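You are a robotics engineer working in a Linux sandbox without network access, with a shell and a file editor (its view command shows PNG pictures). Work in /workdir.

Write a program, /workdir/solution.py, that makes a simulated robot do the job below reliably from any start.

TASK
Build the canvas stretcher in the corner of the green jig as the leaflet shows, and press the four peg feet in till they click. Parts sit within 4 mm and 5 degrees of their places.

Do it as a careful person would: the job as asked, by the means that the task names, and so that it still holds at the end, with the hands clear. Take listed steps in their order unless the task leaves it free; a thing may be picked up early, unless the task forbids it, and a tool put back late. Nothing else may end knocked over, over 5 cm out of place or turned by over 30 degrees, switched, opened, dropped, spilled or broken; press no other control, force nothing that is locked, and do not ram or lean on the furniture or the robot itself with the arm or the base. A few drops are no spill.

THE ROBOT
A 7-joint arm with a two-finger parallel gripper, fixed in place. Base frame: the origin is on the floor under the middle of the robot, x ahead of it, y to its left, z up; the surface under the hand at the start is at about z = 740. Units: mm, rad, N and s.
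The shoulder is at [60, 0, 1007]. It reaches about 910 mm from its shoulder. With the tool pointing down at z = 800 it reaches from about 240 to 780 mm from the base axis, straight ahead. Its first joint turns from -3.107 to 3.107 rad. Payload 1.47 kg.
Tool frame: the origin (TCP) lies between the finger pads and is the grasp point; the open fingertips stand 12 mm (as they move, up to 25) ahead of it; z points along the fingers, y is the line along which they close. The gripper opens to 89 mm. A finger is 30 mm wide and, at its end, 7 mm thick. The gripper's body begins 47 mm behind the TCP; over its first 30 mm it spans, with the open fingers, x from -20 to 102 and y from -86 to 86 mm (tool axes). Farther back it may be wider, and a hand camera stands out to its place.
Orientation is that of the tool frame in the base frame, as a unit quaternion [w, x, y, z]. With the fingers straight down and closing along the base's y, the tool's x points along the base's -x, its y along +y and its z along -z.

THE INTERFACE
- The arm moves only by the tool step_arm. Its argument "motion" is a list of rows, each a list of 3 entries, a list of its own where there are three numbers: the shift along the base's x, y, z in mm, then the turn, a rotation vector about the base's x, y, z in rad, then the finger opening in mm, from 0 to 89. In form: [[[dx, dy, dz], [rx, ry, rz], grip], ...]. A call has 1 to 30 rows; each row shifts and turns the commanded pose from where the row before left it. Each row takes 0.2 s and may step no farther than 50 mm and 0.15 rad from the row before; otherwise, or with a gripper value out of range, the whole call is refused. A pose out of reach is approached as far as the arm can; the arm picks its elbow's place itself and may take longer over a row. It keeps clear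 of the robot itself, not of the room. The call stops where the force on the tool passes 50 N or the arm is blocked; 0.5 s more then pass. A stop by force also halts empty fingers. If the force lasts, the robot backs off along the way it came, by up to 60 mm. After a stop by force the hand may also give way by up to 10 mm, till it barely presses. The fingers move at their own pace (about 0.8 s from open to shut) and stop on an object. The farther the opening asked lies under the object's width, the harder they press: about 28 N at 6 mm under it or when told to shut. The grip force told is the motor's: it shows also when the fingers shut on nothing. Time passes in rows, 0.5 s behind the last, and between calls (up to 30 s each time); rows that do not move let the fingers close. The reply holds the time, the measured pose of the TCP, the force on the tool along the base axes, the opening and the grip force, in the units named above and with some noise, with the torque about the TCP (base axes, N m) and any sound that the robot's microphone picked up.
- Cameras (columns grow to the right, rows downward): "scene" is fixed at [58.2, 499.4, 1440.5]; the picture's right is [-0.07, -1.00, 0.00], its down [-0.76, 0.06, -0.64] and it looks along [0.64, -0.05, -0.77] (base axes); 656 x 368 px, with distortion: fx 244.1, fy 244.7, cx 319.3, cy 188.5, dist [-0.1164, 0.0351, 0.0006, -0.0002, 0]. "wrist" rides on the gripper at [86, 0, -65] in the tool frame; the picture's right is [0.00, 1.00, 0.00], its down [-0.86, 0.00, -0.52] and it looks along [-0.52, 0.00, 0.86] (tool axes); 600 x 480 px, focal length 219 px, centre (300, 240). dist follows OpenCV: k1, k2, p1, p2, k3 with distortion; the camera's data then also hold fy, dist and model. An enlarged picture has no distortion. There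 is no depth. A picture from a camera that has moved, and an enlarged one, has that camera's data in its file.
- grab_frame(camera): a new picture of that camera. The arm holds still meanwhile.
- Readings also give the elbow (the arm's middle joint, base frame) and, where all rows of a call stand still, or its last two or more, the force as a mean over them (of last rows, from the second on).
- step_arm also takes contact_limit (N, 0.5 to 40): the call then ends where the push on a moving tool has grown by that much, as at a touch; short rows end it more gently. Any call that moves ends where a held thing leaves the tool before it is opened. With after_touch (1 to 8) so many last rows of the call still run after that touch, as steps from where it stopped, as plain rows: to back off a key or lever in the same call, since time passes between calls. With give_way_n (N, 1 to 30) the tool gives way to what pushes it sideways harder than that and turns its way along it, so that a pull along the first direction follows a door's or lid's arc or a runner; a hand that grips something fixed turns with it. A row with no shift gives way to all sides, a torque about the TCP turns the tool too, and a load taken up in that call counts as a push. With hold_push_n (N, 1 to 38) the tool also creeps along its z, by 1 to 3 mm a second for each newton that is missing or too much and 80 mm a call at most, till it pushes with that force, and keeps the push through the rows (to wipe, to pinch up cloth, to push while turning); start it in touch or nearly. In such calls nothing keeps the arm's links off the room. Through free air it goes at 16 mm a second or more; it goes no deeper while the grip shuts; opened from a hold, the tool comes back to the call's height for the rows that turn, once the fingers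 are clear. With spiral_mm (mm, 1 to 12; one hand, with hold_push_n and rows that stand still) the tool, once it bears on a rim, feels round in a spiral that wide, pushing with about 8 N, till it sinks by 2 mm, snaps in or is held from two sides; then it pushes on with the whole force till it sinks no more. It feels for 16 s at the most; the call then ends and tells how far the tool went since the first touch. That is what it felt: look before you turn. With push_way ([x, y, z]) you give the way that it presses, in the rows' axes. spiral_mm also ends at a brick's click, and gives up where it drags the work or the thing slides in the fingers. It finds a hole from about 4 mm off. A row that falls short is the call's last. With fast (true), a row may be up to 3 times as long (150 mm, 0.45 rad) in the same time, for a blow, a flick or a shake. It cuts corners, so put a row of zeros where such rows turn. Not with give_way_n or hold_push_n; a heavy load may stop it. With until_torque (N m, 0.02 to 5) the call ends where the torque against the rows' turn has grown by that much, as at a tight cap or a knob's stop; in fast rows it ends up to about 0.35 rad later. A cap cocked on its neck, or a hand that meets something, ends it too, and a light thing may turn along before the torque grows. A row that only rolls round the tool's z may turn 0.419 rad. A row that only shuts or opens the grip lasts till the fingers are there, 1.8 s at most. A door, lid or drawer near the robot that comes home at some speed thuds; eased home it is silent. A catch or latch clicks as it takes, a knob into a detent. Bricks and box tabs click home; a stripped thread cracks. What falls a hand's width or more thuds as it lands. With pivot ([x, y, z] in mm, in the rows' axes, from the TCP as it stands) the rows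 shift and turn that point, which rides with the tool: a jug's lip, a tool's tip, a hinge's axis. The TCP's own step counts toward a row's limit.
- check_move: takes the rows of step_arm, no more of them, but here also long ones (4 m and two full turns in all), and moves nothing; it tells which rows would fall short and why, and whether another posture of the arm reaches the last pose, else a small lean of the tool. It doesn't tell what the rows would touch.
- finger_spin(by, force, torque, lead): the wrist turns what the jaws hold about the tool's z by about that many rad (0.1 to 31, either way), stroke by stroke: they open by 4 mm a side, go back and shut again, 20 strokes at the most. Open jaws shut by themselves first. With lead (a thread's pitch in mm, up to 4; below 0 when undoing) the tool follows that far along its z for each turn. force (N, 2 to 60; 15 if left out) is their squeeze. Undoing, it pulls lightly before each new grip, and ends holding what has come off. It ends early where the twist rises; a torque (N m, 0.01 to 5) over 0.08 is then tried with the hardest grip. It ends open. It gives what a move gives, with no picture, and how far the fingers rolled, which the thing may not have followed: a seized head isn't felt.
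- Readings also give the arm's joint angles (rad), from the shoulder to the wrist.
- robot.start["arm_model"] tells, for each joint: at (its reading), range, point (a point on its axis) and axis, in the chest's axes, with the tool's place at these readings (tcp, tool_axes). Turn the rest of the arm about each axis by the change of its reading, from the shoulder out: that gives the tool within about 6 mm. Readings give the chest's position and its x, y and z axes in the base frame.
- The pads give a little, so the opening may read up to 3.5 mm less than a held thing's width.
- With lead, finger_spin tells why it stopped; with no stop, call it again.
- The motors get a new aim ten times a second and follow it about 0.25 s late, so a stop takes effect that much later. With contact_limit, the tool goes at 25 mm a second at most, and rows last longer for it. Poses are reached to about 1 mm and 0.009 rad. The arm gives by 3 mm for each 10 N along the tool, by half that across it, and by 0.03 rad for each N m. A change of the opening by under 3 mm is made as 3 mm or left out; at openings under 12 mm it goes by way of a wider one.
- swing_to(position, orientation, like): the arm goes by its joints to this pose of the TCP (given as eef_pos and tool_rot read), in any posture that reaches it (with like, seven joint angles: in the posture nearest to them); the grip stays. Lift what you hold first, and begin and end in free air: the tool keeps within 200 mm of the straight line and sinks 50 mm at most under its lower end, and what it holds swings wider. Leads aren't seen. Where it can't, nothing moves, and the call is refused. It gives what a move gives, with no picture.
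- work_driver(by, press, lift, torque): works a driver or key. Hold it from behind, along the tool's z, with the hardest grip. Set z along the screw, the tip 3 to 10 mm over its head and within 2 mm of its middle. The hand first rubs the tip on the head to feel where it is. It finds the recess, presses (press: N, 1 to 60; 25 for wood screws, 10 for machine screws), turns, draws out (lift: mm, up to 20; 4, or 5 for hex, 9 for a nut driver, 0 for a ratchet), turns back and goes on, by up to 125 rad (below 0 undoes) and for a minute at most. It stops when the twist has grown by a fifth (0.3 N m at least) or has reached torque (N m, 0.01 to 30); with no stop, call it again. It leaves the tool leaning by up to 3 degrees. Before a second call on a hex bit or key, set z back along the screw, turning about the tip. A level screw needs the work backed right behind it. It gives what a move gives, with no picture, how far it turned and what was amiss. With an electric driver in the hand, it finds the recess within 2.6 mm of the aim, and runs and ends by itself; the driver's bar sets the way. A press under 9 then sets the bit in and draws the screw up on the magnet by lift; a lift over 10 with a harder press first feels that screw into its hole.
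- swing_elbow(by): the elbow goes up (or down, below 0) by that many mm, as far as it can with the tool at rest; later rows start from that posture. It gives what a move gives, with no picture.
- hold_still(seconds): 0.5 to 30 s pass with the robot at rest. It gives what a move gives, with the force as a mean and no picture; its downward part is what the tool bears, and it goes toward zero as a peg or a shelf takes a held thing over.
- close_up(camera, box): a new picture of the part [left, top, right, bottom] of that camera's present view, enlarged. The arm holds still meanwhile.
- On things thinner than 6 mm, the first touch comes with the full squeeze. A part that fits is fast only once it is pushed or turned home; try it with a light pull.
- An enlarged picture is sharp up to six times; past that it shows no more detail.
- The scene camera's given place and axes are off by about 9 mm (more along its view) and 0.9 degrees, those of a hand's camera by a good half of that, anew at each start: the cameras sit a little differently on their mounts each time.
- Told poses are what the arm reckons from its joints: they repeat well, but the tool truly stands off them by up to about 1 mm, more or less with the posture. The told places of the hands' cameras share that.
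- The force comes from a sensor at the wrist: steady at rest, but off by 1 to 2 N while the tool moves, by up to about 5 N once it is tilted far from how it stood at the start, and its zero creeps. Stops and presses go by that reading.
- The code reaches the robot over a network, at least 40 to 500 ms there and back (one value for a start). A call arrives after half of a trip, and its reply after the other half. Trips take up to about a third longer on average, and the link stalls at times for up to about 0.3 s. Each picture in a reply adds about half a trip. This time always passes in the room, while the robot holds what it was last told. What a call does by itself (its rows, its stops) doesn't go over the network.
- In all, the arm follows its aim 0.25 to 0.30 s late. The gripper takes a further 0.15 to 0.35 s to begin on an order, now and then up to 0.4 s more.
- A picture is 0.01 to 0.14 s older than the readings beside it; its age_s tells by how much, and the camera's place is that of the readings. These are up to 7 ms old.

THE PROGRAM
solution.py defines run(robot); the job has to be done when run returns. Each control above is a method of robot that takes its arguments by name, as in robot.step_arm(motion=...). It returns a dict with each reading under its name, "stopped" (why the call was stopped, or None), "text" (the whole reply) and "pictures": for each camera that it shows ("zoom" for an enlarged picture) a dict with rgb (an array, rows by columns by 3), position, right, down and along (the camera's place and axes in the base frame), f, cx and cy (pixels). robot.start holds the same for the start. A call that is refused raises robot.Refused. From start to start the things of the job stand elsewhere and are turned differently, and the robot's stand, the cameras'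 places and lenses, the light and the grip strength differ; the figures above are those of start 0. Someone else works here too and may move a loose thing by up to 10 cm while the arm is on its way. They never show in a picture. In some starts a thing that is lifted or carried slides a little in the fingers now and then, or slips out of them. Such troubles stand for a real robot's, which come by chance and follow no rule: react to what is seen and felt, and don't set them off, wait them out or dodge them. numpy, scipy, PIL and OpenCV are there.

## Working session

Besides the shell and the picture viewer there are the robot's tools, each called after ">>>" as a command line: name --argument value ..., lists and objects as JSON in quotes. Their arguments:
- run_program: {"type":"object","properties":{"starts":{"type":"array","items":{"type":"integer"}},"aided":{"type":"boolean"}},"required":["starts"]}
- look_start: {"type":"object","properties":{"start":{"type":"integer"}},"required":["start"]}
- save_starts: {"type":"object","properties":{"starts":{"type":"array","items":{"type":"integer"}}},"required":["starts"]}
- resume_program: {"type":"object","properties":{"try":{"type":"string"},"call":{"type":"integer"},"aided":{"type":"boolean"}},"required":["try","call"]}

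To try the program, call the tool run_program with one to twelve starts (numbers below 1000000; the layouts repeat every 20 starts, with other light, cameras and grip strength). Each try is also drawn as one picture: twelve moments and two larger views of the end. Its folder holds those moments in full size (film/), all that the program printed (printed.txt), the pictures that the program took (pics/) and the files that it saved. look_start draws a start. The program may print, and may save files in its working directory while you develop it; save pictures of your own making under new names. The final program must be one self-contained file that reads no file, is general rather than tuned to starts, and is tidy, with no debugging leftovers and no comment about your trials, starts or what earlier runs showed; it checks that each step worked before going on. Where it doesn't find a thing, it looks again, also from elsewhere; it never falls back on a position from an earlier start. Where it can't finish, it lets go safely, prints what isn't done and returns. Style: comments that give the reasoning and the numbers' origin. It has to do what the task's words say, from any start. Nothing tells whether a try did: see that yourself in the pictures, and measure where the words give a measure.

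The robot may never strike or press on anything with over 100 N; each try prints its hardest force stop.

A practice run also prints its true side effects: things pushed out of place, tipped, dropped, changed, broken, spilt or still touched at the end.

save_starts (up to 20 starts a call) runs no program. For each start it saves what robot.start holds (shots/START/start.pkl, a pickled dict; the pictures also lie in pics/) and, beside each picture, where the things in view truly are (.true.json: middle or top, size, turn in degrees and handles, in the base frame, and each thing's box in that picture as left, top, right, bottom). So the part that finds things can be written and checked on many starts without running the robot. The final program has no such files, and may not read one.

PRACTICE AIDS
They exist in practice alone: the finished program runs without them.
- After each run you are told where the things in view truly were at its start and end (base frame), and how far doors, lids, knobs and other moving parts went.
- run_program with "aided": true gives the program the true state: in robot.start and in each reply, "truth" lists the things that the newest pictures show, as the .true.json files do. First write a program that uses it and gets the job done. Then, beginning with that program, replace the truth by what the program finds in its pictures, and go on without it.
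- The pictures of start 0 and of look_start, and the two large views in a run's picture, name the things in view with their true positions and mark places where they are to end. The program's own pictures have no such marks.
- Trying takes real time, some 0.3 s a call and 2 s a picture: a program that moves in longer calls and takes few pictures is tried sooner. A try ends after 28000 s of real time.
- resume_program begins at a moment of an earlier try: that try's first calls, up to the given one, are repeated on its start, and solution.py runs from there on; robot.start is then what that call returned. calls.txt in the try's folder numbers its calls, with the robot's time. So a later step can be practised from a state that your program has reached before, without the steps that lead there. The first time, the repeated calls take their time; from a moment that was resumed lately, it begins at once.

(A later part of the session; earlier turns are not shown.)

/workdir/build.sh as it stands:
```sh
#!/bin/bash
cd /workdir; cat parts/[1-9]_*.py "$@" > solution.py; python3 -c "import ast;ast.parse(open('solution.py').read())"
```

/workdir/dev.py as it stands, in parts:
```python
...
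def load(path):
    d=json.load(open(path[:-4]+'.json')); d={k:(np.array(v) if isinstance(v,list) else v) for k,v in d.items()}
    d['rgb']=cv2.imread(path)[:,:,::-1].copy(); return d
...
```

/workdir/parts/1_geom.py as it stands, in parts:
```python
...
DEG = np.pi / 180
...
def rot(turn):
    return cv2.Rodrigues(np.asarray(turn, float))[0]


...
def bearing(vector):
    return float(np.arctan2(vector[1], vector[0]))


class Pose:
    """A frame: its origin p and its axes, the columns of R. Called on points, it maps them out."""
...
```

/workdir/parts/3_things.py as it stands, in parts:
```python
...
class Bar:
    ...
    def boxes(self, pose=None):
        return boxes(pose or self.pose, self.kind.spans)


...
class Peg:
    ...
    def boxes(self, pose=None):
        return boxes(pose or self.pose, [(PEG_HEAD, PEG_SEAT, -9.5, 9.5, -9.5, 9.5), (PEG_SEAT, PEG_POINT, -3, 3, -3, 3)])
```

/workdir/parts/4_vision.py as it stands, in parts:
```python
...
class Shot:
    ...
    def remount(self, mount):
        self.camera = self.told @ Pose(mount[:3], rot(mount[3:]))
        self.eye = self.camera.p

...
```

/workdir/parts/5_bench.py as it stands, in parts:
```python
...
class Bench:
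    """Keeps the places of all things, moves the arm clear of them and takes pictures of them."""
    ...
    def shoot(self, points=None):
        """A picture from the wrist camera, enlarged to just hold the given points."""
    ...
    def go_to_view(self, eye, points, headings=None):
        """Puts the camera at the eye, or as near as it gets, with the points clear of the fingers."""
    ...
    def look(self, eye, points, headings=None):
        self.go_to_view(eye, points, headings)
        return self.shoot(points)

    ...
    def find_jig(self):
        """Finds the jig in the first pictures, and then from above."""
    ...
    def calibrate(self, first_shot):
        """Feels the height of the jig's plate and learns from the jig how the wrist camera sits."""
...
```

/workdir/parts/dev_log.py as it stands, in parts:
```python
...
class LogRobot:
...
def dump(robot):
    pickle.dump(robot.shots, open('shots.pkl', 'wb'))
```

```bash
cd /workdir && cat parts/5_bench.py parts/dev_log.py parts/dev_collect.py dev.py mont.py; ls runs shots
```

```text
# ---------------------------------------------------------------------------------------------
# The bench: what is where, and how to get about over it
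# ---------------------------------------------------------------------------------------------

class Bench:
    """Keeps the places of all things, moves the arm clear of them and takes pictures of them."""

    def __init__(self, robot):
        self.robot, self.arm = robot, Arm(robot)
        self.mount = np.zeros(6)
        self.table = TABLE_GUESS
        self.jig = None
        self.fixtures, self.cloths = {}, {}     # boxes of boards, rack and leaflet, and of the cloths
        self.loose, self.built = [], []         # parts still to be fitted, and parts on the jig
        self.held = None                        # the part in the fingers and its pose in the tool frame

    # ----- room to move

    def jig_boxes(self):
        return boxes(self.jig, [JIG_PLATE] + JIG_FENCES) if self.jig else joined([])

    def solids(self, but=None):
        """The boxes of all that is hard, the table's top included."""
        table = boxes(level([0, 0, self.table]), [(-2000, 2000, -2000, 2000, -200, 0)])
        parts = [part.boxes() for part in self.loose + self.built if part is not but]
        return joined([table, self.jig_boxes(), *self.fixtures.values(), *parts])

    def obstacles(self):
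        return joined([self.solids(), *self.cloths.values()])

    def load_boxes(self, pose):
        """The hand, and what it holds, at a pose."""
        hand = hand_boxes(pose, self.arm.width)
        return joined([hand, self.held[0].boxes(pose @ self.held[1])]) if self.held else hand

    def posture_for(self, pose, obstacles=None):
        """The easiest posture for a pose in which the arm keeps 15 mm off everything, or None."""
        obstacles = self.obstacles() if obstacles is None else obstacles
        return next((angles for angles in self.arm.postures(pose) if gap(self.arm.link_boxes(angles), obstacles) > 15), None)

    # ----- getting about with an empty hand

    def travel(self, goal, posture):
        """Takes the empty hand to a pose in free air: straight if it is near, else up, over and down."""
        arm, obstacles = self.arm, self.obstacles()
        line = arm.line(goal)
        if (np.abs(posture - arm.angles).max() < 0.9
                and all(gap(self.load_boxes(pose), obstacles) > 8 for pose in line[:-1]) and arm.can_follow(line)):
            arm.follow(line)
            return
        for height in self.table + np.array([110, 150, 200, 260]):
            (start, first), (end, last) = self._raised(arm.aim, arm.angles, height), self._raised(goal, posture, height)
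            if first is None or last is None or not self._swing_is_clear(first, last, obstacles):
                continue
            if length(start.p - arm.aim.p) > 2:
                arm.move(start)
            try:
                arm.swing(end, last)
            except self.robot.Refused:
                continue
            if length(goal.p - end.p) > 2:
                arm.move(goal)
            return
        raise Trouble("no clear way for the arm")

    def _raised(self, pose, posture, height):
        """A pose raised to a height, and its posture; a stretched arm draws in as it rises."""
        if pose.p[2] >= height:
            return pose, posture
        for share in (0.0, 0.4):
            raised = pose.at_height(height).moved(-share * (height - pose.p[2]) * self.arm.outward(pose.p))
            angles = self.arm.solve(raised, posture)
            if np.isfinite(self.arm.strain(angles)) and np.abs(angles - posture).max() < 1.5:
                return raised, angles
        return None, None

    def _swing_is_clear(self, first, last, obstacles):
        for angles in np.linspace(first, last, 4 + int(np.abs(last - first).max() / 0.15)):
            moving = joined([self.load_boxes(self.arm.forward(angles)[0]), self.arm.link_boxes(angles)])
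            if gap(moving, obstacles) < 15:
                return False
        return True

    # ----- pictures

    def _shot(self, picture):
        hand = boxes(self.arm.pose, fingertip_spans(self.arm.width) + link_spans(self.arm.width) + HAND_BODY[:1])
        return Shot(picture, self.mount, hand)

    def shoot(self, points=None):
        """A picture from the wrist camera, enlarged to just hold the given points."""
        if points is not None:
            local = (self.arm.pose @ CAMERA @ Pose(self.mount[:3], rot(self.mount[3:]))).local(points)
            pixels = FOCAL_LENGTH * local[:, :2] / np.maximum(local[:, 2:], 1.0) + PICTURE_SIZE / 2
            low, high = pixels.min(0).clip(0, PICTURE_SIZE), pixels.max(0).clip(0, PICTURE_SIZE)
            size = PICTURE_SIZE * max(((high - low + 12) / PICTURE_SIZE).max(), 1 / 6)     # sharp up to six times
            if size[0] < 0.9 * PICTURE_SIZE[0]:
                corner = ((low + high - size) / 2).clip(0, PICTURE_SIZE - size)
                box = [int(value) for value in (*corner, *(corner + size))]
                return self._shot(self.robot.close_up(camera="wrist", box=box)["pictures"]["zoom"])
        return self._shot(self.robot.grab_frame(camera="wrist")["pictures"]["wrist"])

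    def go_to_view(self, eye, points, headings=None):
        """Puts the camera at the eye, or as near as it gets, with the points clear of the fingers."""
        arm, obstacles = self.arm, self.obstacles()
        inward = -arm.outward(eye)
        if headings is None:
            headings = [bearing(np.cross(Z, arm.aim.y)), *(bearing(inward) + np.arange(-120, 121, 30) * DEG)]
        for drawn_in in (0, 40, 80, 140):
            place, options = eye + drawn_in * inward, []
            for heading, lean in itertools.product(headings, np.array([0, -15, -30, 15]) * DEG):
                R = aimed(heading, lean)
                pose = Pose(place - R @ CAMERA.p, R)
                local = (pose @ CAMERA).local(points)
                pixels = FOCAL_LENGTH * local[:, :2] / np.maximum(local[:, 2:], 1.0) + PICTURE_SIZE / 2
                # The fingers come into the picture below its row 275.
                lost = np.maximum([12, 12] - pixels, pixels - [588, 268]).clip(0).sum(1).mean()
                options.append((lost / 4 + length(turn_between(arm.aim.R, R)), pose))
            for _, pose in sorted(options, key=lambda option: option[0])[:14]:
                posture = self.posture_for(pose, obstacles) if gap(self.load_boxes(pose), obstacles) > 20 else None
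                if posture is not None and arm.strain(posture) < 0.9:
                    self.travel(pose, posture)
                    return
        raise Trouble("no place to look from")

    def look(self, eye, points, headings=None):
        self.go_to_view(eye, points, headings)
        return self.shoot(points)

    # ----- the jig and the camera

    def find_jig(self):
        """Finds the jig in the first pictures, and then from above."""
        arm, top = self.arm, self.table + PLATE
        pictures = self.robot.start["pictures"]
        patch = spot_jig([Shot(pictures["scene"]), self._shot(pictures["wrist"])], top)
        arm.grip(OPEN)
        # Without a sight of it, the camera is taken round at about half the arm's reach.
        round_about = itertools.cycle(arm.shoulder + 380 * rot(angle * DEG * Z) @ X for angle in (0, 50, -50))
        for _ in range(7):
            below = np.r_[(patch[0].p if patch else next(round_about))[:2], top]
            self.go_to_view(below + 310 * Z, below + 150 * np.array([X, -X, Y, -Y]), [bearing(-arm.outward(below))])
            shot = self.shoot()
            patch = spot_jig([shot], top)
            if patch and length(patch[0].p - below) < 70 and patch[1].min() > 120:
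                self.jig = orient_jig(shot, patch[0])
                return shot
        raise Trouble("the green jig is nowhere to be seen")

    def calibrate(self, first_shot):
        """Feels the height of the jig's plate and learns from the jig how the wrist camera sits."""
        arm, outline = self.arm, corners(self.jig_boxes())
        above = Pose(self.jig([0, 0, tip(OPEN) + 70]), aimed(bearing(-self.jig.y)))
        self.travel(above, self.posture_for(above))
        arm.grip(40)
        arm.move(above.at_height(self.jig.p[2] + tip(40) + 15), step=20)
        if not arm.shift(-30 * Z, step=2, touch=2.5):
            raise Trouble("the jig's plate was not felt")
        self.jig = self.jig.at_height(arm.pose.p[2] - tip(arm.width))
        self.table = self.jig.p[2] - PLATE
        arm.shift(70 * Z)
        arm.grip(OPEN)
        shots = [first_shot]
        for height in (290, 320):
            for side in (-1, 1):
                heading = bearing(side * self.jig.x - 0.15 * self.jig.y)
                shots.append(self.look(self.jig([-50 * side, -10, height]), outline, [heading]))
            for shot in shots:
                shot.remount(np.zeros(6))
            self.mount, jig, error = calibrate(shots, self.jig)
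            if error < 0.6:
                self.jig = jig
                return
        raise Trouble("the pictures of the jig do not agree")



# ---- development only
import os, pickle, time as _time
class LogRobot:
    def __init__(s, robot):
        s._r = robot; s.start = robot.start; s.Refused = robot.Refused; s.n = 0; s.shots = []; s.f = open('log.txt', 'w')
    def note(s, *a):
        print(*a, file=s.f, flush=True)
    def __getattr__(s, name):
        fn = getattr(s._r, name)
        def call(**k):
            try:
                r = fn(**k)
            except s.Refused as e:
                s.note('REFUSED', name, e); raise
            s.n += 1
            if name == 'step_arm':
                m = k['motion']; d = np.sum([x[0] for x in m], 0); w = np.sum([x[1] for x in m], 0)
                arg = 'n%d d%s w%.2f g%.0f %s' % (len(m), np.round(d, 1), np.linalg.norm(w), m[-1][2], {a: b for a, b in k.items() if a != 'motion'} or '')
            else:
                arg = '' if name in ('check_move', 'swing_to') else k
            if name == 'check_move':
                if 'would fall short' in r: s.note(s.n, name, r['text'][:160])
            elif name in ('grab_frame', 'close_up'):
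                s.note(s.n, name, arg)
            else:
                extra = {a: b for a, b in r.items() if a not in ('text', 'time', 'eef_pos', 'tool_rot', 'wrist_force', 'wrist_torque', 'width', 'grip_force', 'joint angles', 'elbow', 'chest position', 'chest axes', 'pictures', 'mean force', 'truth', 'stopped', 'stops so far') and not a.startswith('joints allow')}
                s.note(s.n, '%.0fs' % r['time'], name, arg, '->', r['eef_pos'], 'F', r['wrist_force'], 'w', r['width'], 'q', np.round(r['joint angles'], 1) if name == 'swing_to' else '', extra or '', ('TOUCH' if 'as was asked' in r['stopped'] else r['stopped'][:70]) if r['stopped'] else '')
            return r
        return call
_shot0 = Bench._shot
def _shot(self, picture):
    s = _shot0(self, picture)
    self.robot.shots.append(dict(n=self.robot.n, pic={k: v for k, v in picture.items() if k != 'rgb'}, hand=s.hand, mount=self.mount.copy(), tool=(self.arm.pose.p, self.arm.pose.R), width=self.arm.width,
                                 jig=None if self.jig is None else (self.jig.p, self.jig.R), png=cv2.imencode('.png', picture['rgb'])[1].tobytes()))
    return s
Bench._shot = _shot
def dump(robot):
    pickle.dump(robot.shots, open('shots.pkl', 'wb'))
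def run(robot):
    robot = LogRobot(robot)
    try:
        b = Bench(robot)
        s = b.find_jig(); print('rough', b.jig.p.round(1), round(bearing(b.jig.x)/DEG,2))
        b.calibrate(s); print('jig', b.jig.p.round(2), round(bearing(b.jig.x)/DEG,2), b.mount.round(4), calibrate.__name__)
        b.fixtures['l']=boxes(b.jig@Pose([0,150,-20],rot(-27*DEG*X)),[(-320,320,0,100,0,300)])
        for side in (-1, 1):
            area = b.jig([(side*x, y, 0) for x in (150, 540) for y in (-200, 200)])
            for x,y in ((270,20),(400,-70)):
                b.look(b.jig([side*x, y, 320]), area)
    finally:
        dump(robot)
import json,cv2,numpy as np
def load(path):
    d=json.load(open(path[:-4]+'.json')); d={k:(np.array(v) if isinstance(v,list) else v) for k,v in d.items()}
    d['rgb']=cv2.imread(path)[:,:,::-1].copy(); return d
def proj(c,P):
    q=np.asarray(P)-c['position']; z=q@c['along']
    return np.stack([c['cx']+c['f']*(q@c['right'])/z,c['cy']+c['f']*(q@c['down'])/z],-1)
def rect(c,o,a,b,ra,rb,s,grid=10):
    A,B=np.meshgrid(np.arange(ra[0],ra[1],1/s),np.arange(rb[0],rb[1],1/s))
    uv=proj(c,np.array(o)+A[...,None]*a+B[...,None]*b).astype(np.float32)-.5
    im=cv2.remap(c['rgb'][:,:,::-1],uv[...,0],uv[...,1],cv2.INTER_CUBIC)
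    o2=im.copy()
    if grid:
      for x in range(int(np.ceil(ra[0]/grid))*grid,int(ra[1]),grid):
        X=int(round((x-ra[0])*s)); cv2.line(o2,(X,0),(X,9999),(255,255,0),1)
        if x%(2*grid)==0: cv2.putText(im,str(x),(X,10),0,.35,(255,0,255),1);cv2.putText(o2,str(x),(X,10),0,.35,(255,0,255),1)
      for y in range(int(np.ceil(rb[0]/grid))*grid,int(rb[1]),grid):
        Y=int(round((y-rb[0])*s)); cv2.line(o2,(0,Y),(9999,Y),(255,255,0),1)
        if y%(2*grid)==0: cv2.putText(im,str(y),(0,Y),0,.35,(255,0,255),1);cv2.putText(o2,str(y),(0,Y),0,.35,(255,0,255),1)
    return cv2.addWeighted(im,.75,o2,.25,0)
import sys,cv2,numpy as np
# usage: mont.py out cols scale files...
out,cols,sc=sys.argv[1],int(sys.argv[2]),float(sys.argv[3]); fs=sys.argv[4:]
ims=[cv2.imread(f) for f in fs]
ims=[cv2.resize(i,None,fx=sc,fy=sc,interpolation=cv2.INTER_AREA) for i in ims]
h=max(i.shape[0] for i in ims);w=max(i.shape[1] for i in ims)
rows=(len(ims)+cols-1)//cols
M=np.zeros((rows*h,cols*w,3),np.uint8)
for k,(i,f) in enumerate(zip(ims,fs)):
    cv2.putText(i,f.split('/')[-1][:-4],(4,14),0,.45,(255,0,255),1)
    M[k//cols*h:k//cols*h+i.shape[0],k%cols*w:k%cols*w+i.shape[1]]=i
cv2.imwrite(out,M)
runs:
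002_start1
003_start8
004_start8
005_start14
006_start14
007_start14
008_start0
008_start5

shots:
0
1
10
11
12
13
14
15
16
17
18
19
2
3
4
5
6
7
8
9
```

```bash
cd /workdir && cat runs/008_start5/log.txt; cat runs/008_start5/printed.txt; ls runs/008_start5/pics; python3 -c "
import json
d=json.load(open('shots/5/pics/000_scene.true.json'))
print(json.dumps(d)[:3500])"
```

```text
1 4s swing_to  -> [372.2, -20.8, 984.4] F [-0.2, -0.4, 0.1] w 88.7 q [-0.1 -0.8 -0.   2.7 -0.   1.   0. ]  
2 grab_frame {'camera': 'wrist'}
4 6s step_arm n5 d[  89.8  -19.2 -141.9] w0.27 g89  -> [462.6, -40.3, 842.7] F [0.8, 0.1, -0.2] w 88.7 q   
5 8s step_arm n1 d[0. 0. 0.] w0.00 g40  -> [462.1, -40.1, 842.7] F [0.6, 0.0, -0.2] w 40.0 q   
6 10s step_arm n3 d[  0.    0.  -43.1] w0.00 g40  -> [461.9, -39.8, 798.9] F [0.0, 0.1, -0.1] w 40.0 q   
7 12s step_arm n15 d[  0.   0. -30.] w0.00 g40 {'contact_limit': 2.5} -> [462.4, -39.8, 782.9] F [0.2, -0.5, -0.1] w 40.0 q  {'stopped in row 11': "the force on the tool changed by as much as was asked; the commanded pose now lies on the row's line, as far along as the tool got"} TOUCH
8 13s step_arm n2 d[ 0.  0. 70.] w0.00 g40  -> [461.7, -39.6, 853.1] F [0.4, 0.0, -0.1] w 40.0 q   
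9 15s step_arm n1 d[0. 0. 0.] w0.00 g89  -> [461.7, -39.6, 853.1] F [0.6, 0.0, 0.0] w 88.4 q   
10 18s swing_to  -> [439.0, -4.6, 983.6] F [0.1, 0.1, -0.2] w 88.4 q [-0.  -0.3  0.   2.3  0.   1.1  1.4]  
11 close_up {'camera': 'wrist', 'box': [121, 0, 464, 274]}
12 22s swing_to  -> [442.4, -55.5, 963.4] F [-0.1, 0.1, 0.2] w 88.4 q [-0.2 -0.2 -0.1  2.3  0.3  1.1 -1.8]  
13 close_up {'camera': 'wrist', 'box': [127, 53, 472, 329]}
15 26s step_arm n7 d[ 25.9 243.6  15.8] w0.30 g89  -> [468.5, 187.4, 979.4] F [-1.4, 0.6, 0.3] w 88.4 q   
16 close_up {'camera': 'wrist', 'box': [98, 30, 463, 322]}
17 28s swing_to  -> [363.1, 292.8, 993.5] F [-0.6, -0.3, -0.1] w 88.4 q [ 0.7 -0.3  0.   2.4  0.2  0.9 -0.8]  
18 close_up {'camera': 'wrist', 'box': [123, 0, 558, 348]}
19 32s swing_to  -> [468.5, -394.8, 1013.5] F [0.3, -0.2, -0.1] w 88.4 q [-0.8  0.3 -0.   1.5  0.   1.3 -2.2]  
20 close_up {'camera': 'wrist', 'box': [62, 0, 494, 345]}
22 34s step_arm n5 d[-93.9 -85.2 -34.3] w0.60 g89  -> [375.5, -479.5, 980.5] F [-1.0, -0.2, 0.6] w 88.4 q   
23 close_up {'camera': 'wrist', 'box': [94, 0, 555, 368]}
rough [462. -40. 760.] -90.0
jig [453.72 -40.22 758.5 ] -88.95 [ 1.3789e+00  6.4555e+00  8.2018e+00  2.7000e-03  4.5000e-03 -1.7400e-02] calibrate
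000_scene.json
000_scene.png
000_wrist.json
000_wrist.png
002_wrist.json
002_wrist.png
014_zoom.json
014_zoom.png
016_zoom.json
016_zoom.png
020_zoom.json
020_zoom.png
023_zoom.json
023_zoom.png
025_zoom.json
025_zoom.png
029_zoom.json
029_zoom.png
{"time_s": 0.0, "things": [{"name": "long bar", "centre": [406.0, 316.0, 755.0], "size": [254.0, 34.0, 18.0], "yaw": 178.0, "tilt": 0, "foot_top_z": [746.0, 764.0], "box": [359, 281, 464, 388]}, {"name": "long bar", "centre": [459.0, 189.0, 755.0], "size": [254.0, 34.0, 18.0], "yaw": -176.0, "tilt": 0, "foot_top_z": [746.0, 764.0], "box": [378, 251, 476, 332]}, {"name": "cross brace", "centre": [431.0, 251.0, 755.0], "size": [157.0, 24.0, 18.0], "yaw": -176.0, "tilt": 0, "foot_top_z": [746.0, 764.0], "box": [385, 281, 448, 336]}, {"name": "short bar", "centre": [459.0, -264.0, 755.0], "size": [203.0, 34.0, 18.0], "yaw": -180.0, "tilt": 0, "foot_top_z": [746.0, 764.0], "box": [475, 208, 539, 244]}, {"name": "short bar", "centre": [289.0, -327.0, 749.0], "size": [203.0, 34.0, 18.0], "yaw": 96.0, "tilt": 0, "foot_top_z": [740.0, 758.0], "box": [553, 230, 579, 265]}, {"name": "peg foot", "centre": [397.0, -454.0, 749.0], "size": [19.0, 19.0, 38.0], "yaw": 105.0, "tilt": 91, "foot_top_z": [739.0, 759.0], "box": [541, 213, 548, 221]}, {"name": "peg foot", "centre": [394.0, -312.0, 755.0], "size": [19.0, 19.0, 38.0], "yaw": -1.0, "tilt": 91, "foot_top_z": [745.0, 765.0], "box": [524, 224, 537, 233]}, {"name": "peg foot", "centre": [609.0, -294.0, 749.0], "size": [19.0, 19.0, 38.0], "yaw": 142.0, "tilt": 91, "foot_top_z": [739.0, 759.0], "box": [467, 200, 474, 208]}, {"name": "peg foot", "centre": [594.0, -399.0, 749.0], "size": [19.0, 19.0, 38.0], "yaw": -87.0, "tilt": 91, "foot_top_z": [739.0, 759.0], "box": [484, 194, 491, 200]}, {"name":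 "corner jig", "centre": [455.0, -40.0, 754.0], "size": [300.0, 280.0, 28.0], "yaw": -90.0, "tilt": 0, "foot_top_z": [740.0, 768.0], "box": [401, 209, 543, 318]}, {"name": "long bar board", "centre": [451.0, 252.0, 743.0], "size": [190.0, 280.0, 6.0], "yaw": -86.0, "tilt": 0, "foot_top_z": [740.0, 746.0], "box": [338, 257, 484, 382]}, {"name": "stretcher leaflet", "centre": [719.0, -4.0, 873.0], "size": [420.0, 193.0, 265.0], "yaw": -88.0, "tilt": 0, "foot_top_z": [740.0, 1005.0], "box": [336, 129, 453, 256]}]}
```

View /workdir/runs/008_start5/film.png

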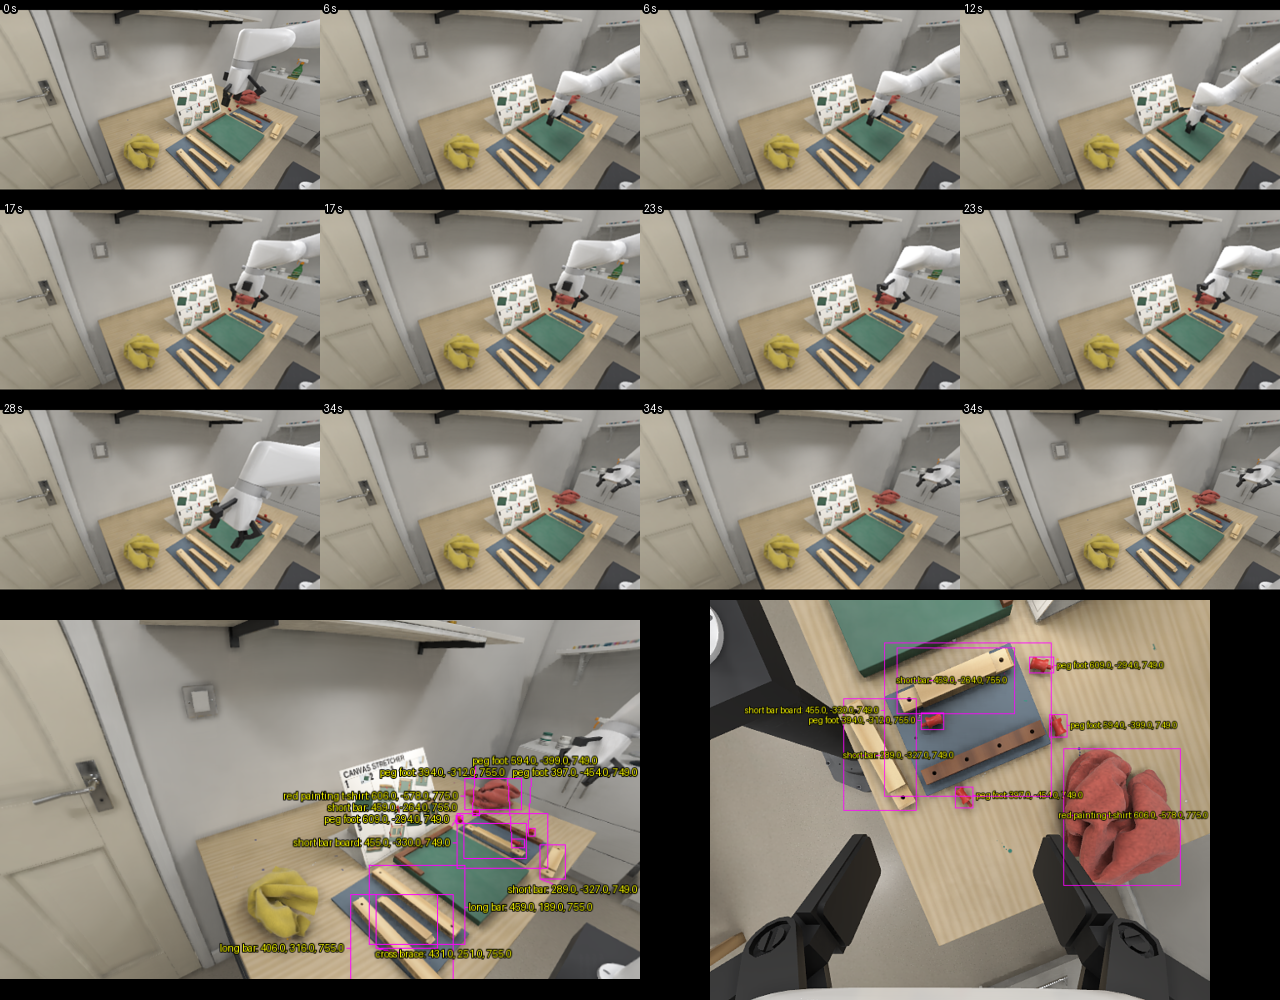

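```bash
cd /workdir && python3 - <<'E'
s=open('parts/5_bench.py').read()
old=s[s.index("        shots = [first_shot]\n"):s.index("            for shot in shots:\n                shot.remount(np.zeros(6))")]
new='''        shots = [first_shot]
        for height in (290, 320):
            for side in (-1, 1):
                for place, way in (((120 * side, 50), -self.jig.y), ((-70 * side, -10), side * self.jig.x - 0.15 * self.jig.y)):
                    shots.append(self.look(self.jig([*place, height]), outline, [bearing(way)]))
'''
s=s.replace(old,new)
open('parts/5_bench.py','w').write(s)
E
cat > parts/dev_collect.py <<'E'
def run(robot):
    robot = LogRobot(robot)
    try:
        b = Bench(robot)
        s = b.find_jig(); print('rough', b.jig.p.round(1), round(bearing(b.jig.x)/DEG,2))
        b.calibrate(s); print('jig', b.jig.p.round(2), round(bearing(b.jig.x)/DEG,2), b.mount.round(4), robot.start['chest position'])
        b.fixtures['l']=boxes(b.jig@Pose([0,150,-20],rot(-27*DEG*X)),[(-320,320,0,100,0,300)])
        for side in (1, -1):
            area = b.jig([(side*x, y, 0) for x in (150, 540) for y in (-200, 200)])
            for x,y in ((250,60),(400,-70)):
                b.look(b.jig([side*x, y, 320]), area)
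        b.go_to_view(b.jig([0,-60,330]), b.jig([(x,y,z) for x in (-320,320) for y,z in ((140,-20),(250,-20))]))
        b.shoot()
    finally:
        dump(robot)
E
./build.sh parts/dev_log.py parts/dev_collect.py
```

```text
(no output)
```

>>> run_program --starts '[0,1,2,3,4,5,6,7,8,9]'

```text
start 0: the program ran to its end; ended at 49 s after 28 calls; force stops 0; side effects: none; picture: runs/009_start0/film.png
truly, at the start (base frame, mm): long bar middle [172.0, 597.0, 755.0], turned -131.0 degrees; long bar middle [271.0, 517.0, 755.0], turned -131.0 degrees; cross brace middle [207.0, 541.0, 755.0], turned -131.0 degrees; short bar middle [582.0, 209.0, 755.0], turned -135.0 degrees; short bar middle [553.0, 92.0, 755.0], turned -128.0 degrees; peg foot middle [559.0, -9.0, 749.0], turned 0.0 degrees; peg foot middle [654.0, 60.0, 755.0], turned 54.0 degrees; peg foot middle [716.0, 296.0, 749.0], turned -76.0 degrees; peg foot middle [771.0, 242.0, 749.0], turned -43.0 degrees; corner jig middle [421.0, 364.0, 754.0], turned -45.0 degrees; short bar board middle [626.0, 159.0, 749.0], turned -45.0 degrees
truly, at the end (base frame, mm): long bar middle [172.0, 597.0, 755.0], turned -131.0 degrees; long bar middle [271.0, 517.0, 755.0], turned -131.0 degrees; cross brace middle [207.0, 541.0, 755.0], turned -131.0 degrees; short bar middle [582.0, 209.0, 755.0], turned -135.0 degrees; short bar middle [553.0, 92.0, 755.0], turned -128.0 degrees; peg foot middle [559.0, -9.0, 749.0], turned 0.0 degrees; peg foot middle [654.0, 60.0, 755.0], turned 54.0 degrees; peg foot middle [716.0, 296.0, 749.0], turned -76.0 degrees; peg foot middle [771.0, 242.0, 749.0], turned -43.0 degrees; corner jig middle [421.0, 364.0, 754.0], turned -45.0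 degrees; long bar board middle [220.0, 556.0, 743.0], turned -41.0 degrees; short bar board middle [626.0, 159.0, 749.0], turned -45.0 degrees
rough [420.5 369.5 760. ] -45.0
jig [420.3  364.46 760.24] -45.08 [ 3.2499e+00  1.8409e+00  5.4087e+00 -2.6000e-03 -6.0000e-04  4.4000e-03] [0.2, -0.0, 1006.9]

start 1: the program ran to its end; ended at 36 s after 31 calls; force stops 0; side effects: none; picture: runs/009_start1/film.png
truly, at the start (base frame, mm): long bar middle [82.0, 702.0, 755.0], turned -136.0 degrees; long bar middle [173.0, 613.0, 755.0], turned -136.0 degrees; cross brace middle [112.0, 642.0, 755.0], turned -136.0 degrees; short bar middle [511.0, 279.0, 755.0], turned -135.0 degrees; short bar middle [553.0, 228.0, 755.0], turned -135.0 degrees; peg foot middle [422.0, 180.0, 751.0], turned -151.0 degrees; peg foot middle [580.0, 50.0, 749.0], turned -154.0 degrees; peg foot middle [745.0, 272.0, 749.0], turned -8.0 degrees; peg foot middle [668.0, 286.0, 754.0], turned 79.0 degrees; short bar board middle [555.0, 230.0, 749.0], turned -45.0 degrees; corner jig middle [350.0, 435.0, 754.0], turned -45.0 degrees
truly, at the end (base frame, mm): long bar middle [82.0, 702.0, 755.0], turned -136.0 degrees; long bar middle [173.0, 613.0, 755.0], turned -136.0 degrees; cross brace middle [112.0, 642.0, 755.0], turned -136.0 degrees; short bar middle [511.0, 279.0, 755.0], turned -135.0 degrees; short bar middle [553.0, 228.0, 755.0], turned -135.0 degrees; peg foot middle [422.0, 180.0, 751.0], turned -151.0 degrees; peg foot middle [580.0, 50.0, 749.0], turned -154.0 degrees; peg foot middle [745.0, 272.0, 749.0], turned -8.0 degrees; peg foot middle [668.0, 286.0, 754.0], turned 79.0 degrees; corner jig middle [350.0, 435.0, 754.0], turned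 -45.0 degrees; stretcher leaflet middle [569.0, 585.0, 873.0], turned -46.0 degrees; short bar board middle [555.0, 230.0, 749.0], turned -45.0 degrees; long bar board middle [126.0, 656.0, 743.0], turned -46.0 degrees
rough [347.8 434.8 760. ] -45.0
jig [350.55 435.75 760.2 ] -45.1 [ 3.2594e+00  3.2127e+00 -6.7256e+00  1.1400e-02 -5.3000e-03  2.9000e-03] [0.0, -0.1, 1007.0]

start 2: the program ran to its end; ended at 40 s after 31 calls; force stops 0; side effects: none; picture: runs/009_start2/film.png
truly, at the start (base frame, mm): long bar middle [21.0, 659.0, 749.0], turned -119.0 degrees; long bar middle [222.0, 564.0, 755.0], turned -132.0 degrees; cross brace middle [123.0, 529.0, 755.0], turned -128.0 degrees; short bar middle [547.0, 244.0, 755.0], turned -135.0 degrees; short bar middle [588.0, 192.0, 755.0], turned -135.0 degrees; peg foot middle [640.0, 106.0, 754.0], turned -62.0 degrees; peg foot middle [490.0, 85.0, 749.0], turned -55.0 degrees; peg foot middle [751.0, 275.0, 749.0], turned -68.0 degrees; peg foot middle [695.0, 129.0, 749.0], turned -33.0 degrees; short bar board middle [590.0, 194.0, 749.0], turned -45.0 degrees; corner jig middle [385.0, 400.0, 754.0], turned -45.0 degrees; red painting t-shirt middle [873.0, 126.0, 775.0], its own corners (two of the hem, then the upper outer ends) [[848.0, 66.0, 741.0], [851.0, 135.0, 741.0], [956.0, 193.0, 741.0], [918.0, 115.0, 741.0]], the middle of its top edge [900.0, 121.0, 817.0], 17% lying open
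truly, at the end (base frame, mm): long bar middle [21.0, 659.0, 749.0], turned -119.0 degrees; long bar middle [222.0, 564.0, 755.0], turned -132.0 degrees; cross brace middle [123.0, 529.0, 755.0], turned -128.0 degrees; short bar middle [547.0, 244.0, 755.0], turned -135.0 degrees; short bar middle [588.0, 192.0, 755.0], turned -135.0 degrees; peg foot middle [640.0, 106.0, 754.0], turned -62.0 degrees; peg foot middle [490.0, 85.0, 749.0], turned -55.0 degrees; peg foot middle [751.0, 275.0, 749.0], turned -68.0 degrees; peg foot middle [695.0, 129.0, 749.0], turned -33.0 degrees; corner jig middle [385.0, 400.0, 754.0], turned -45.0 degrees; short bar board middle [590.0, 194.0, 749.0], turned -45.0 degrees; long bar board middle [172.0, 604.0, 743.0], turned -42.0 degrees; stretcher leaflet middle [569.0, 656.0, 873.0], turned -29.0 degrees
rough [389.9 400.4 760. ] -45.78
jig [385.77 398.24 758.65] -45.14 [-4.1890e-01  3.0724e+00  4.2815e+00  5.0000e-04 -1.1000e-03 -1.2700e-02] [0.1, -0.2, 1007.1]

start 3: the program ran to its end; ended at 36 s after 31 calls; force stops 0; side effects: none; picture: runs/009_start3/film.png
truly, at the start (base frame, mm): long bar middle [27.0, 686.0, 755.0], turned -136.0 degrees; long bar middle [119.0, 597.0, 755.0], turned -136.0 degrees; cross brace middle [57.0, 626.0, 755.0], turned -136.0 degrees; short bar middle [419.0, 284.0, 755.0], turned 40.0 degrees; short bar middle [482.0, 228.0, 755.0], turned -135.0 degrees; peg foot middle [520.0, 71.0, 749.0], turned 78.0 degrees; peg foot middle [332.0, 172.0, 749.0], turned 139.0 degrees; peg foot middle [660.0, 229.0, 749.0], turned 164.0 degrees; peg foot middle [639.0, 184.0, 749.0], turned 153.0 degrees; corner jig middle [279.0, 435.0, 754.0], turned -45.0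 degrees; long bar board middle [72.0, 640.0, 743.0], turned -46.0 degrees; stretcher leaflet middle [563.0, 574.0, 873.0], turned -53.0 degrees; short bar board middle [484.0, 230.0, 749.0], turned -45.0 degrees
truly, at the end (base frame, mm): long bar middle [27.0, 686.0, 755.0], turned -136.0 degrees; long bar middle [119.0, 597.0, 755.0], turned -136.0 degrees; cross brace middle [57.0, 626.0, 755.0], turned -136.0 degrees; short bar middle [419.0, 284.0, 755.0], turned 40.0 degrees; short bar middle [482.0, 228.0, 755.0], turned -135.0 degrees; peg foot middle [520.0, 71.0, 749.0], turned 78.0 degrees; peg foot middle [332.0, 172.0, 749.0], turned 139.0 degrees; peg foot middle [660.0, 229.0, 749.0], turned 164.0 degrees; peg foot middle [639.0, 184.0, 749.0], turned 153.0 degrees; corner jig middle [279.0, 435.0, 754.0], turned -45.0 degrees; long bar board middle [72.0, 640.0, 743.0], turned -46.0 degrees; short bar board middle [484.0, 230.0, 749.0], turned -45.0 degrees; stretcher leaflet middle [563.0, 574.0, 873.0], turned -53.0 degrees
rough [284.  429.5 760. ] -45.0
jig [278.28 433.26 759.47] -44.98 [-3.7430e+00 -7.0790e-01 -7.0996e+00 -2.9000e-03 -8.5000e-03 -3.0000e-03] [-0.0, -0.1, 1007.2]

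start 4: the program ran to its end; ended at 40 s after 31 calls; force stops 0; side effects: none; picture: runs/009_start4/film.png
truly, at the start (base frame, mm): long bar middle [128.0, 550.0, 755.0], turned -139.0 degrees; long bar middle [215.0, 456.0, 755.0], turned -139.0 degrees; cross brace middle [155.0, 488.0, 755.0], turned -139.0 degrees; short bar middle [547.0, 173.0, 755.0], turned -135.0 degrees; short bar middle [588.0, 122.0, 755.0], turned -135.0 degrees; peg foot middle [606.0, -35.0, 749.0], turned -65.0 degrees; peg foot middle [457.0, 19.0, 749.0], turned 92.0 degrees; peg foot middle [675.0, 64.0, 754.0], turned -75.0 degrees; peg foot middle [618.0, 107.0, 755.0], turned 139.0 degrees; corner jig middle [385.0, 329.0, 754.0], turned -45.0 degrees; stretcher leaflet middle [548.0, 613.0, 873.0], turned -43.0 degrees; short bar board middle [590.0, 124.0, 749.0], turned -45.0 degrees
truly, at the end (base frame, mm): long bar middle [128.0, 550.0, 755.0], turned -139.0 degrees; long bar middle [215.0, 456.0, 755.0], turned -139.0 degrees; cross brace middle [155.0, 488.0, 755.0], turned -139.0 degrees; short bar middle [547.0, 173.0, 755.0], turned -135.0 degrees; short bar middle [588.0, 122.0, 755.0], turned -135.0 degrees; peg foot middle [606.0, -35.0, 749.0], turned -65.0 degrees; peg foot middle [457.0, 19.0, 749.0], turned 92.0 degrees; peg foot middle [675.0, 64.0, 754.0], turned -75.0 degrees; peg foot middle [618.0, 107.0, 755.0], turned 139.0 degrees; corner jig middle [385.0, 329.0, 754.0], turned -45.0 degrees; long bar board middle [170.0, 502.0, 743.0], turned -49.0 degrees; short bar board middle [590.0, 124.0, 749.0], turned -45.0 degrees
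rough [386. 323. 760.] -45.0
jig [384.38 326.06 759.86] -44.95 [-1.64680e+00  5.00360e+00 -1.00361e+01  7.60000e-03 -6.30000e-03
 -9.70000e-03] [0.0, 0.1, 1007.1]

start 5: the program ran to its end; ended at 39 s after 31 calls; force stops 0; side effects: none; picture: runs/009_start5/film.png
truly, at the start (base frame, mm): long bar middle [406.0, 316.0, 755.0], turned 178.0 degrees; long bar middle [459.0, 189.0, 755.0], turned -176.0 degrees; cross brace middle [431.0, 251.0, 755.0], turned -176.0 degrees; short bar middle [459.0, -264.0, 755.0], turned -180.0 degrees; short bar middle [289.0, -327.0, 749.0], turned 96.0 degrees; peg foot middle [397.0, -454.0, 749.0], turned 105.0 degrees; peg foot middle [394.0, -312.0, 755.0], turned -1.0 degrees; peg foot middle [609.0, -294.0, 749.0], turned 142.0 degrees; peg foot middle [594.0, -399.0, 749.0], turned -87.0 degrees; corner jig middle [455.0, -40.0, 754.0], turned -90.0 degrees; long bar board middle [451.0, 252.0, 743.0], turned -86.0 degrees; stretcher leaflet middle [719.0, -4.0, 873.0], turned -88.0 degrees
truly, at the end (base frame, mm): long bar middle [406.0, 316.0, 755.0], turned 178.0 degrees; long bar middle [459.0, 189.0, 755.0], turned -176.0 degrees; cross brace middle [431.0, 251.0, 755.0], turned -176.0 degrees; short bar middle [459.0, -264.0, 755.0], turned -180.0 degrees; short bar middle [289.0, -327.0, 749.0], turned 96.0 degrees; peg foot middle [397.0, -454.0, 749.0], turned 105.0 degrees; peg foot middle [394.0, -312.0, 755.0], turned -1.0 degrees; peg foot middle [609.0, -294.0, 749.0], turned 142.0 degrees; peg foot middle [594.0, -399.0, 749.0], turned -87.0 degrees; corner jig middle [455.0, -40.0, 754.0], turned -90.0 degrees; long bar board middle [451.0, 252.0, 743.0],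 turned -86.0 degrees; stretcher leaflet middle [719.0, -4.0, 873.0], turned -88.0 degrees; short bar board middle [455.0, -330.0, 749.0], turned -90.0 degrees
rough [462. -40. 760.] -90.0
jig [453.15 -40.04 758.4 ] -89.8 [ 2.2306e+00  5.6799e+00  8.2574e+00  2.0000e-04 -2.9000e-03 -3.6000e-03] [0.0, -0.2, 1007.1]

start 6: the program ran to its end; ended at 52 s after 28 calls; force stops 0; side effects: none; picture: runs/009_start6/film.png
truly, at the start (base frame, mm): long bar middle [163.0, 598.0, 755.0], turned -136.0 degrees; long bar middle [295.0, 522.0, 755.0], turned -141.0 degrees; cross brace middle [193.0, 538.0, 755.0], turned -136.0 degrees; short bar middle [582.0, 209.0, 755.0], turned -135.0 degrees; short bar middle [593.0, 150.0, 755.0], turned -135.0 degrees; peg foot middle [694.0, 34.0, 749.0], turned -88.0 degrees; peg foot middle [599.0, -11.0, 749.0], turned -90.0 degrees; peg foot middle [764.0, 253.0, 749.0], turned -77.0 degrees; peg foot middle [723.0, 120.0, 754.0], turned -25.0 degrees; corner jig middle [421.0, 364.0, 754.0], turned -45.0 degrees; short bar board middle [626.0, 159.0, 749.0], turned -45.0 degrees; stretcher leaflet middle [633.0, 585.0, 873.0], turned -41.0 degrees
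truly, at the end (base frame, mm): long bar middle [163.0, 598.0, 755.0], turned -136.0 degrees; long bar middle [295.0, 522.0, 755.0], turned -141.0 degrees; cross brace middle [193.0, 538.0, 755.0], turned -136.0 degrees; short bar middle [582.0, 209.0, 755.0], turned -135.0 degrees; short bar middle [593.0, 150.0, 755.0], turned -135.0 degrees; peg foot middle [694.0, 34.0, 749.0], turned -88.0 degrees; peg foot middle [599.0, -11.0, 749.0], turned -90.0 degrees; peg foot middle [764.0, 253.0, 749.0], turned -77.0 degrees; peg foot middle [723.0, 120.0, 754.0], turned -25.0 degrees; corner jig middle [421.0, 364.0, 754.0], turned -45.0 degrees; long bar board middle [207.0, 551.0, 743.0], turned -46.0 degrees; short bar board middle [626.0, 159.0, 749.0], turned -45.0 degrees; stretcher leaflet middle [633.0, 585.0, 873.0], turned -41.0 degrees
rough [421.8 364.8 760. ] -44.46
jig [421.54 363.64 760.16] -45.1 [-1.3272e+00  2.3877e+00  7.3912e+00  7.5000e-03  1.0000e-04  8.2000e-03] [0.1, -0.0, 1007.0]

start 7: the program ran to its end; ended at 48 s after 30 calls; force stops 0; side effects: none; picture: runs/009_start7/film.png
truly, at the start (base frame, mm): long bar middle [447.0, 273.0, 755.0], turned -176.0 degrees; long bar middle [461.0, 146.0, 755.0], turned -176.0 degrees; cross brace middle [388.0, 206.0, 755.0], turned 4.0 degrees; short bar middle [459.0, -314.0, 755.0], turned -180.0 degrees; short bar middle [452.0, -380.0, 755.0], turned -180.0 degrees; peg foot middle [304.0, -443.0, 749.0], turned -17.0 degrees; peg foot middle [327.0, -319.0, 751.0], turned 168.0 degrees; peg foot middle [618.0, -391.0, 749.0], turned -56.0 degrees; peg foot middle [427.0, -517.0, 749.0], turned 49.0 degrees; corner jig middle [455.0, -90.0, 754.0], turned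 -90.0 degrees; stretcher leaflet middle [758.0, -98.0, 873.0], turned -90.0 degrees; short bar board middle [455.0, -380.0, 749.0], turned -90.0 degrees; long bar board middle [452.0, 209.0, 743.0], turned -86.0 degrees
truly, at the end (base frame, mm): long bar middle [447.0, 273.0, 755.0], turned -176.0 degrees; long bar middle [461.0, 146.0, 755.0], turned -176.0 degrees; cross brace middle [388.0, 206.0, 755.0], turned 4.0 degrees; short bar middle [459.0, -314.0, 755.0], turned -180.0 degrees; short bar middle [452.0, -380.0, 755.0], turned -180.0 degrees; peg foot middle [304.0, -443.0, 749.0], turned -17.0 degrees; peg foot middle [327.0, -319.0, 751.0], turned 168.0 degrees; peg foot middle [618.0, -391.0, 749.0], turned -56.0 degrees; peg foot middle [427.0, -517.0, 749.0], turned 49.0 degrees; corner jig middle [455.0, -90.0, 754.0], turned -90.0 degrees; long bar board middle [452.0, 209.0, 743.0], turned -86.0 degrees; short bar board middle [455.0, -380.0, 749.0], turned -90.0 degrees; stretcher leaflet middle [758.0, -98.0, 873.0], turned -90.0 degrees
rough [453.  -83.5 760. ] -90.0
jig [455.38 -89.13 759.9 ] -90.18 [ 4.8603e+00 -3.7145e+00 -5.3482e+00 -2.4000e-03 -1.6000e-03  5.6000e-03] [-0.0, 0.0, 1006.9]

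start 8: the program ran to its end; ended at 50 s after 28 calls; force stops 0; side effects: none; picture: runs/009_start8/film.png
truly, at the start (base frame, mm): long bar middle [86.0, 591.0, 753.0], turned 48.0 degrees; long bar middle [295.0, 534.0, 755.0], turned 34.0 degrees; cross brace middle [202.0, 555.0, 755.0], turned -135.0 degrees; short bar middle [582.0, 209.0, 755.0], turned -135.0 degrees; short bar middle [624.0, 157.0, 755.0], turned -135.0 degrees; peg foot middle [691.0, 78.0, 751.0], turned -109.0 degrees; peg foot middle [533.0, 16.0, 749.0], turned -168.0 degrees; peg foot middle [807.0, 197.0, 749.0], turned -13.0 degrees; peg foot middle [756.0, 262.0, 749.0], turned 32.0 degrees; corner jig middle [421.0, 364.0, 754.0], turned -45.0 degrees; short bar board middle [626.0, 159.0, 749.0], turned -45.0 degrees; long bar board middle [216.0, 569.0, 743.0], turned -45.0 degrees
truly, at the end (base frame, mm): long bar middle [86.0, 591.0, 753.0], turned 48.0 degrees; long bar middle [295.0, 534.0, 755.0], turned 34.0 degrees; cross brace middle [202.0, 555.0, 755.0], turned -135.0 degrees; short bar middle [582.0, 209.0, 755.0], turned -135.0 degrees; short bar middle [624.0, 157.0, 755.0], turned -135.0 degrees; peg foot middle [691.0, 78.0, 751.0], turned -109.0 degrees; peg foot middle [533.0, 16.0, 749.0], turned -168.0 degrees; peg foot middle [807.0, 197.0, 749.0], turned -13.0 degrees; peg foot middle [756.0, 262.0, 749.0], turned 32.0 degrees; corner jig middle [421.0, 364.0, 754.0], turned -45.0 degrees; long bar board middle [216.0, 569.0, 743.0], turned -45.0 degrees; short bar board middle [626.0, 159.0, 749.0], turned -45.0 degrees; stretcher leaflet middle [569.0, 644.0, 873.0], turned -49.0 degrees
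rough [418.3 370.3 760. ] -45.0
jig [420.28 364.18 759.67] -45.14 [ 7.0814e+00  3.5178e+00 -2.3063e+00 -1.2000e-03 -2.9000e-03 -4.0000e-04] [0.0, 0.1, 1007.1]

start 9: the program crashed; ended at 39 s after 33 calls; force stops 0; side effects: none; picture: runs/009_start9/film.png
truly, at the start (base frame, mm): long bar middle [367.0, 451.0, 753.0], turned 106.0 degrees; long bar middle [409.0, 236.0, 755.0], turned -180.0 degrees; cross brace middle [385.0, 300.0, 755.0], turned -180.0 degrees; short bar middle [409.0, -214.0, 755.0], turned -180.0 degrees; short bar middle [402.0, -280.0, 755.0], turned -180.0 degrees; peg foot middle [258.0, -252.0, 749.0], turned -119.0 degrees; peg foot middle [400.0, -415.0, 749.0], turned 67.0 degrees; peg foot middle [566.0, -282.0, 749.0], turned -129.0 degrees; peg foot middle [566.0, -364.0, 749.0], turned 105.0 degrees; long bar board middle [405.0, 300.0, 743.0], turned -90.0 degrees; corner jig middle [405.0, 10.0, 754.0], turned -90.0 degrees; yellow towel middle [585.0, 536.0, 762.0], its own corners [[529.0, 581.0, 741.0], [491.0, 496.0, 768.0], [517.0, 469.0, 741.0], [724.0, 474.0, 743.0]], 28% lying open
truly, at the end (base frame, mm): long bar middle [367.0, 451.0, 753.0], turned 106.0 degrees; long bar middle [409.0, 236.0, 755.0], turned -180.0 degrees; cross brace middle [385.0, 300.0, 755.0], turned -180.0 degrees; short bar middle [409.0, -214.0, 755.0], turned -180.0 degrees; short bar middle [402.0, -280.0, 755.0], turned -180.0 degrees; peg foot middle [258.0, -252.0, 749.0], turned -119.0 degrees; peg foot middle [400.0, -415.0, 749.0], turned 67.0 degrees; peg foot middle [566.0, -282.0, 749.0], turned -129.0 degrees; peg foot middle [566.0, -364.0, 749.0], turned 105.0 degrees; long bar board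 middle [405.0, 300.0, 743.0], turned -90.0 degrees; yellow towel middle [585.0, 536.0, 762.0], its own corners [[529.0, 581.0, 741.0], [491.0, 496.0, 768.0], [517.0, 469.0, 741.0], [724.0, 474.0, 743.0]], 28% lying open; corner jig middle [405.0, 10.0, 754.0], turned -90.0 degrees
rough [403.5  14.  760. ] -90.0
jig [404.06  10.55 759.8 ] -90.14 [ 6.9100e+00  2.0914e+00 -2.5510e-01  4.8000e-03 -1.1300e-02  5.7000e-03] [-0.0, -0.0, 1007.1]
Traceback (most recent call last):
  File "solution.py", line 896, in run
    b.go_to_view(b.jig([0,-60,330]), b.jig([(x,y,z) for x in (-320,320) for y,z in ((140,-20),(250,-20))]))
    ~~~~~~~~~~~~^^^^^^^^^^^^^^^^^^^^^^^^^^^^^^^^^^^^^^^^^^^^^^^^^^^^^^^^^^^^^^^^^^^^^^^^^^^^^^^^^^^^^^^^^^^
  File "solution.py", line 791, in go_to_view
    self.travel(pose, posture)
    ~~~~~~~~~~~^^^^^^^^^^^^^^^
  File "solution.py", line 733, in travel
    raise Trouble("no clear way for the arm")
<run_path>.Trouble: no clear way for the arm
```

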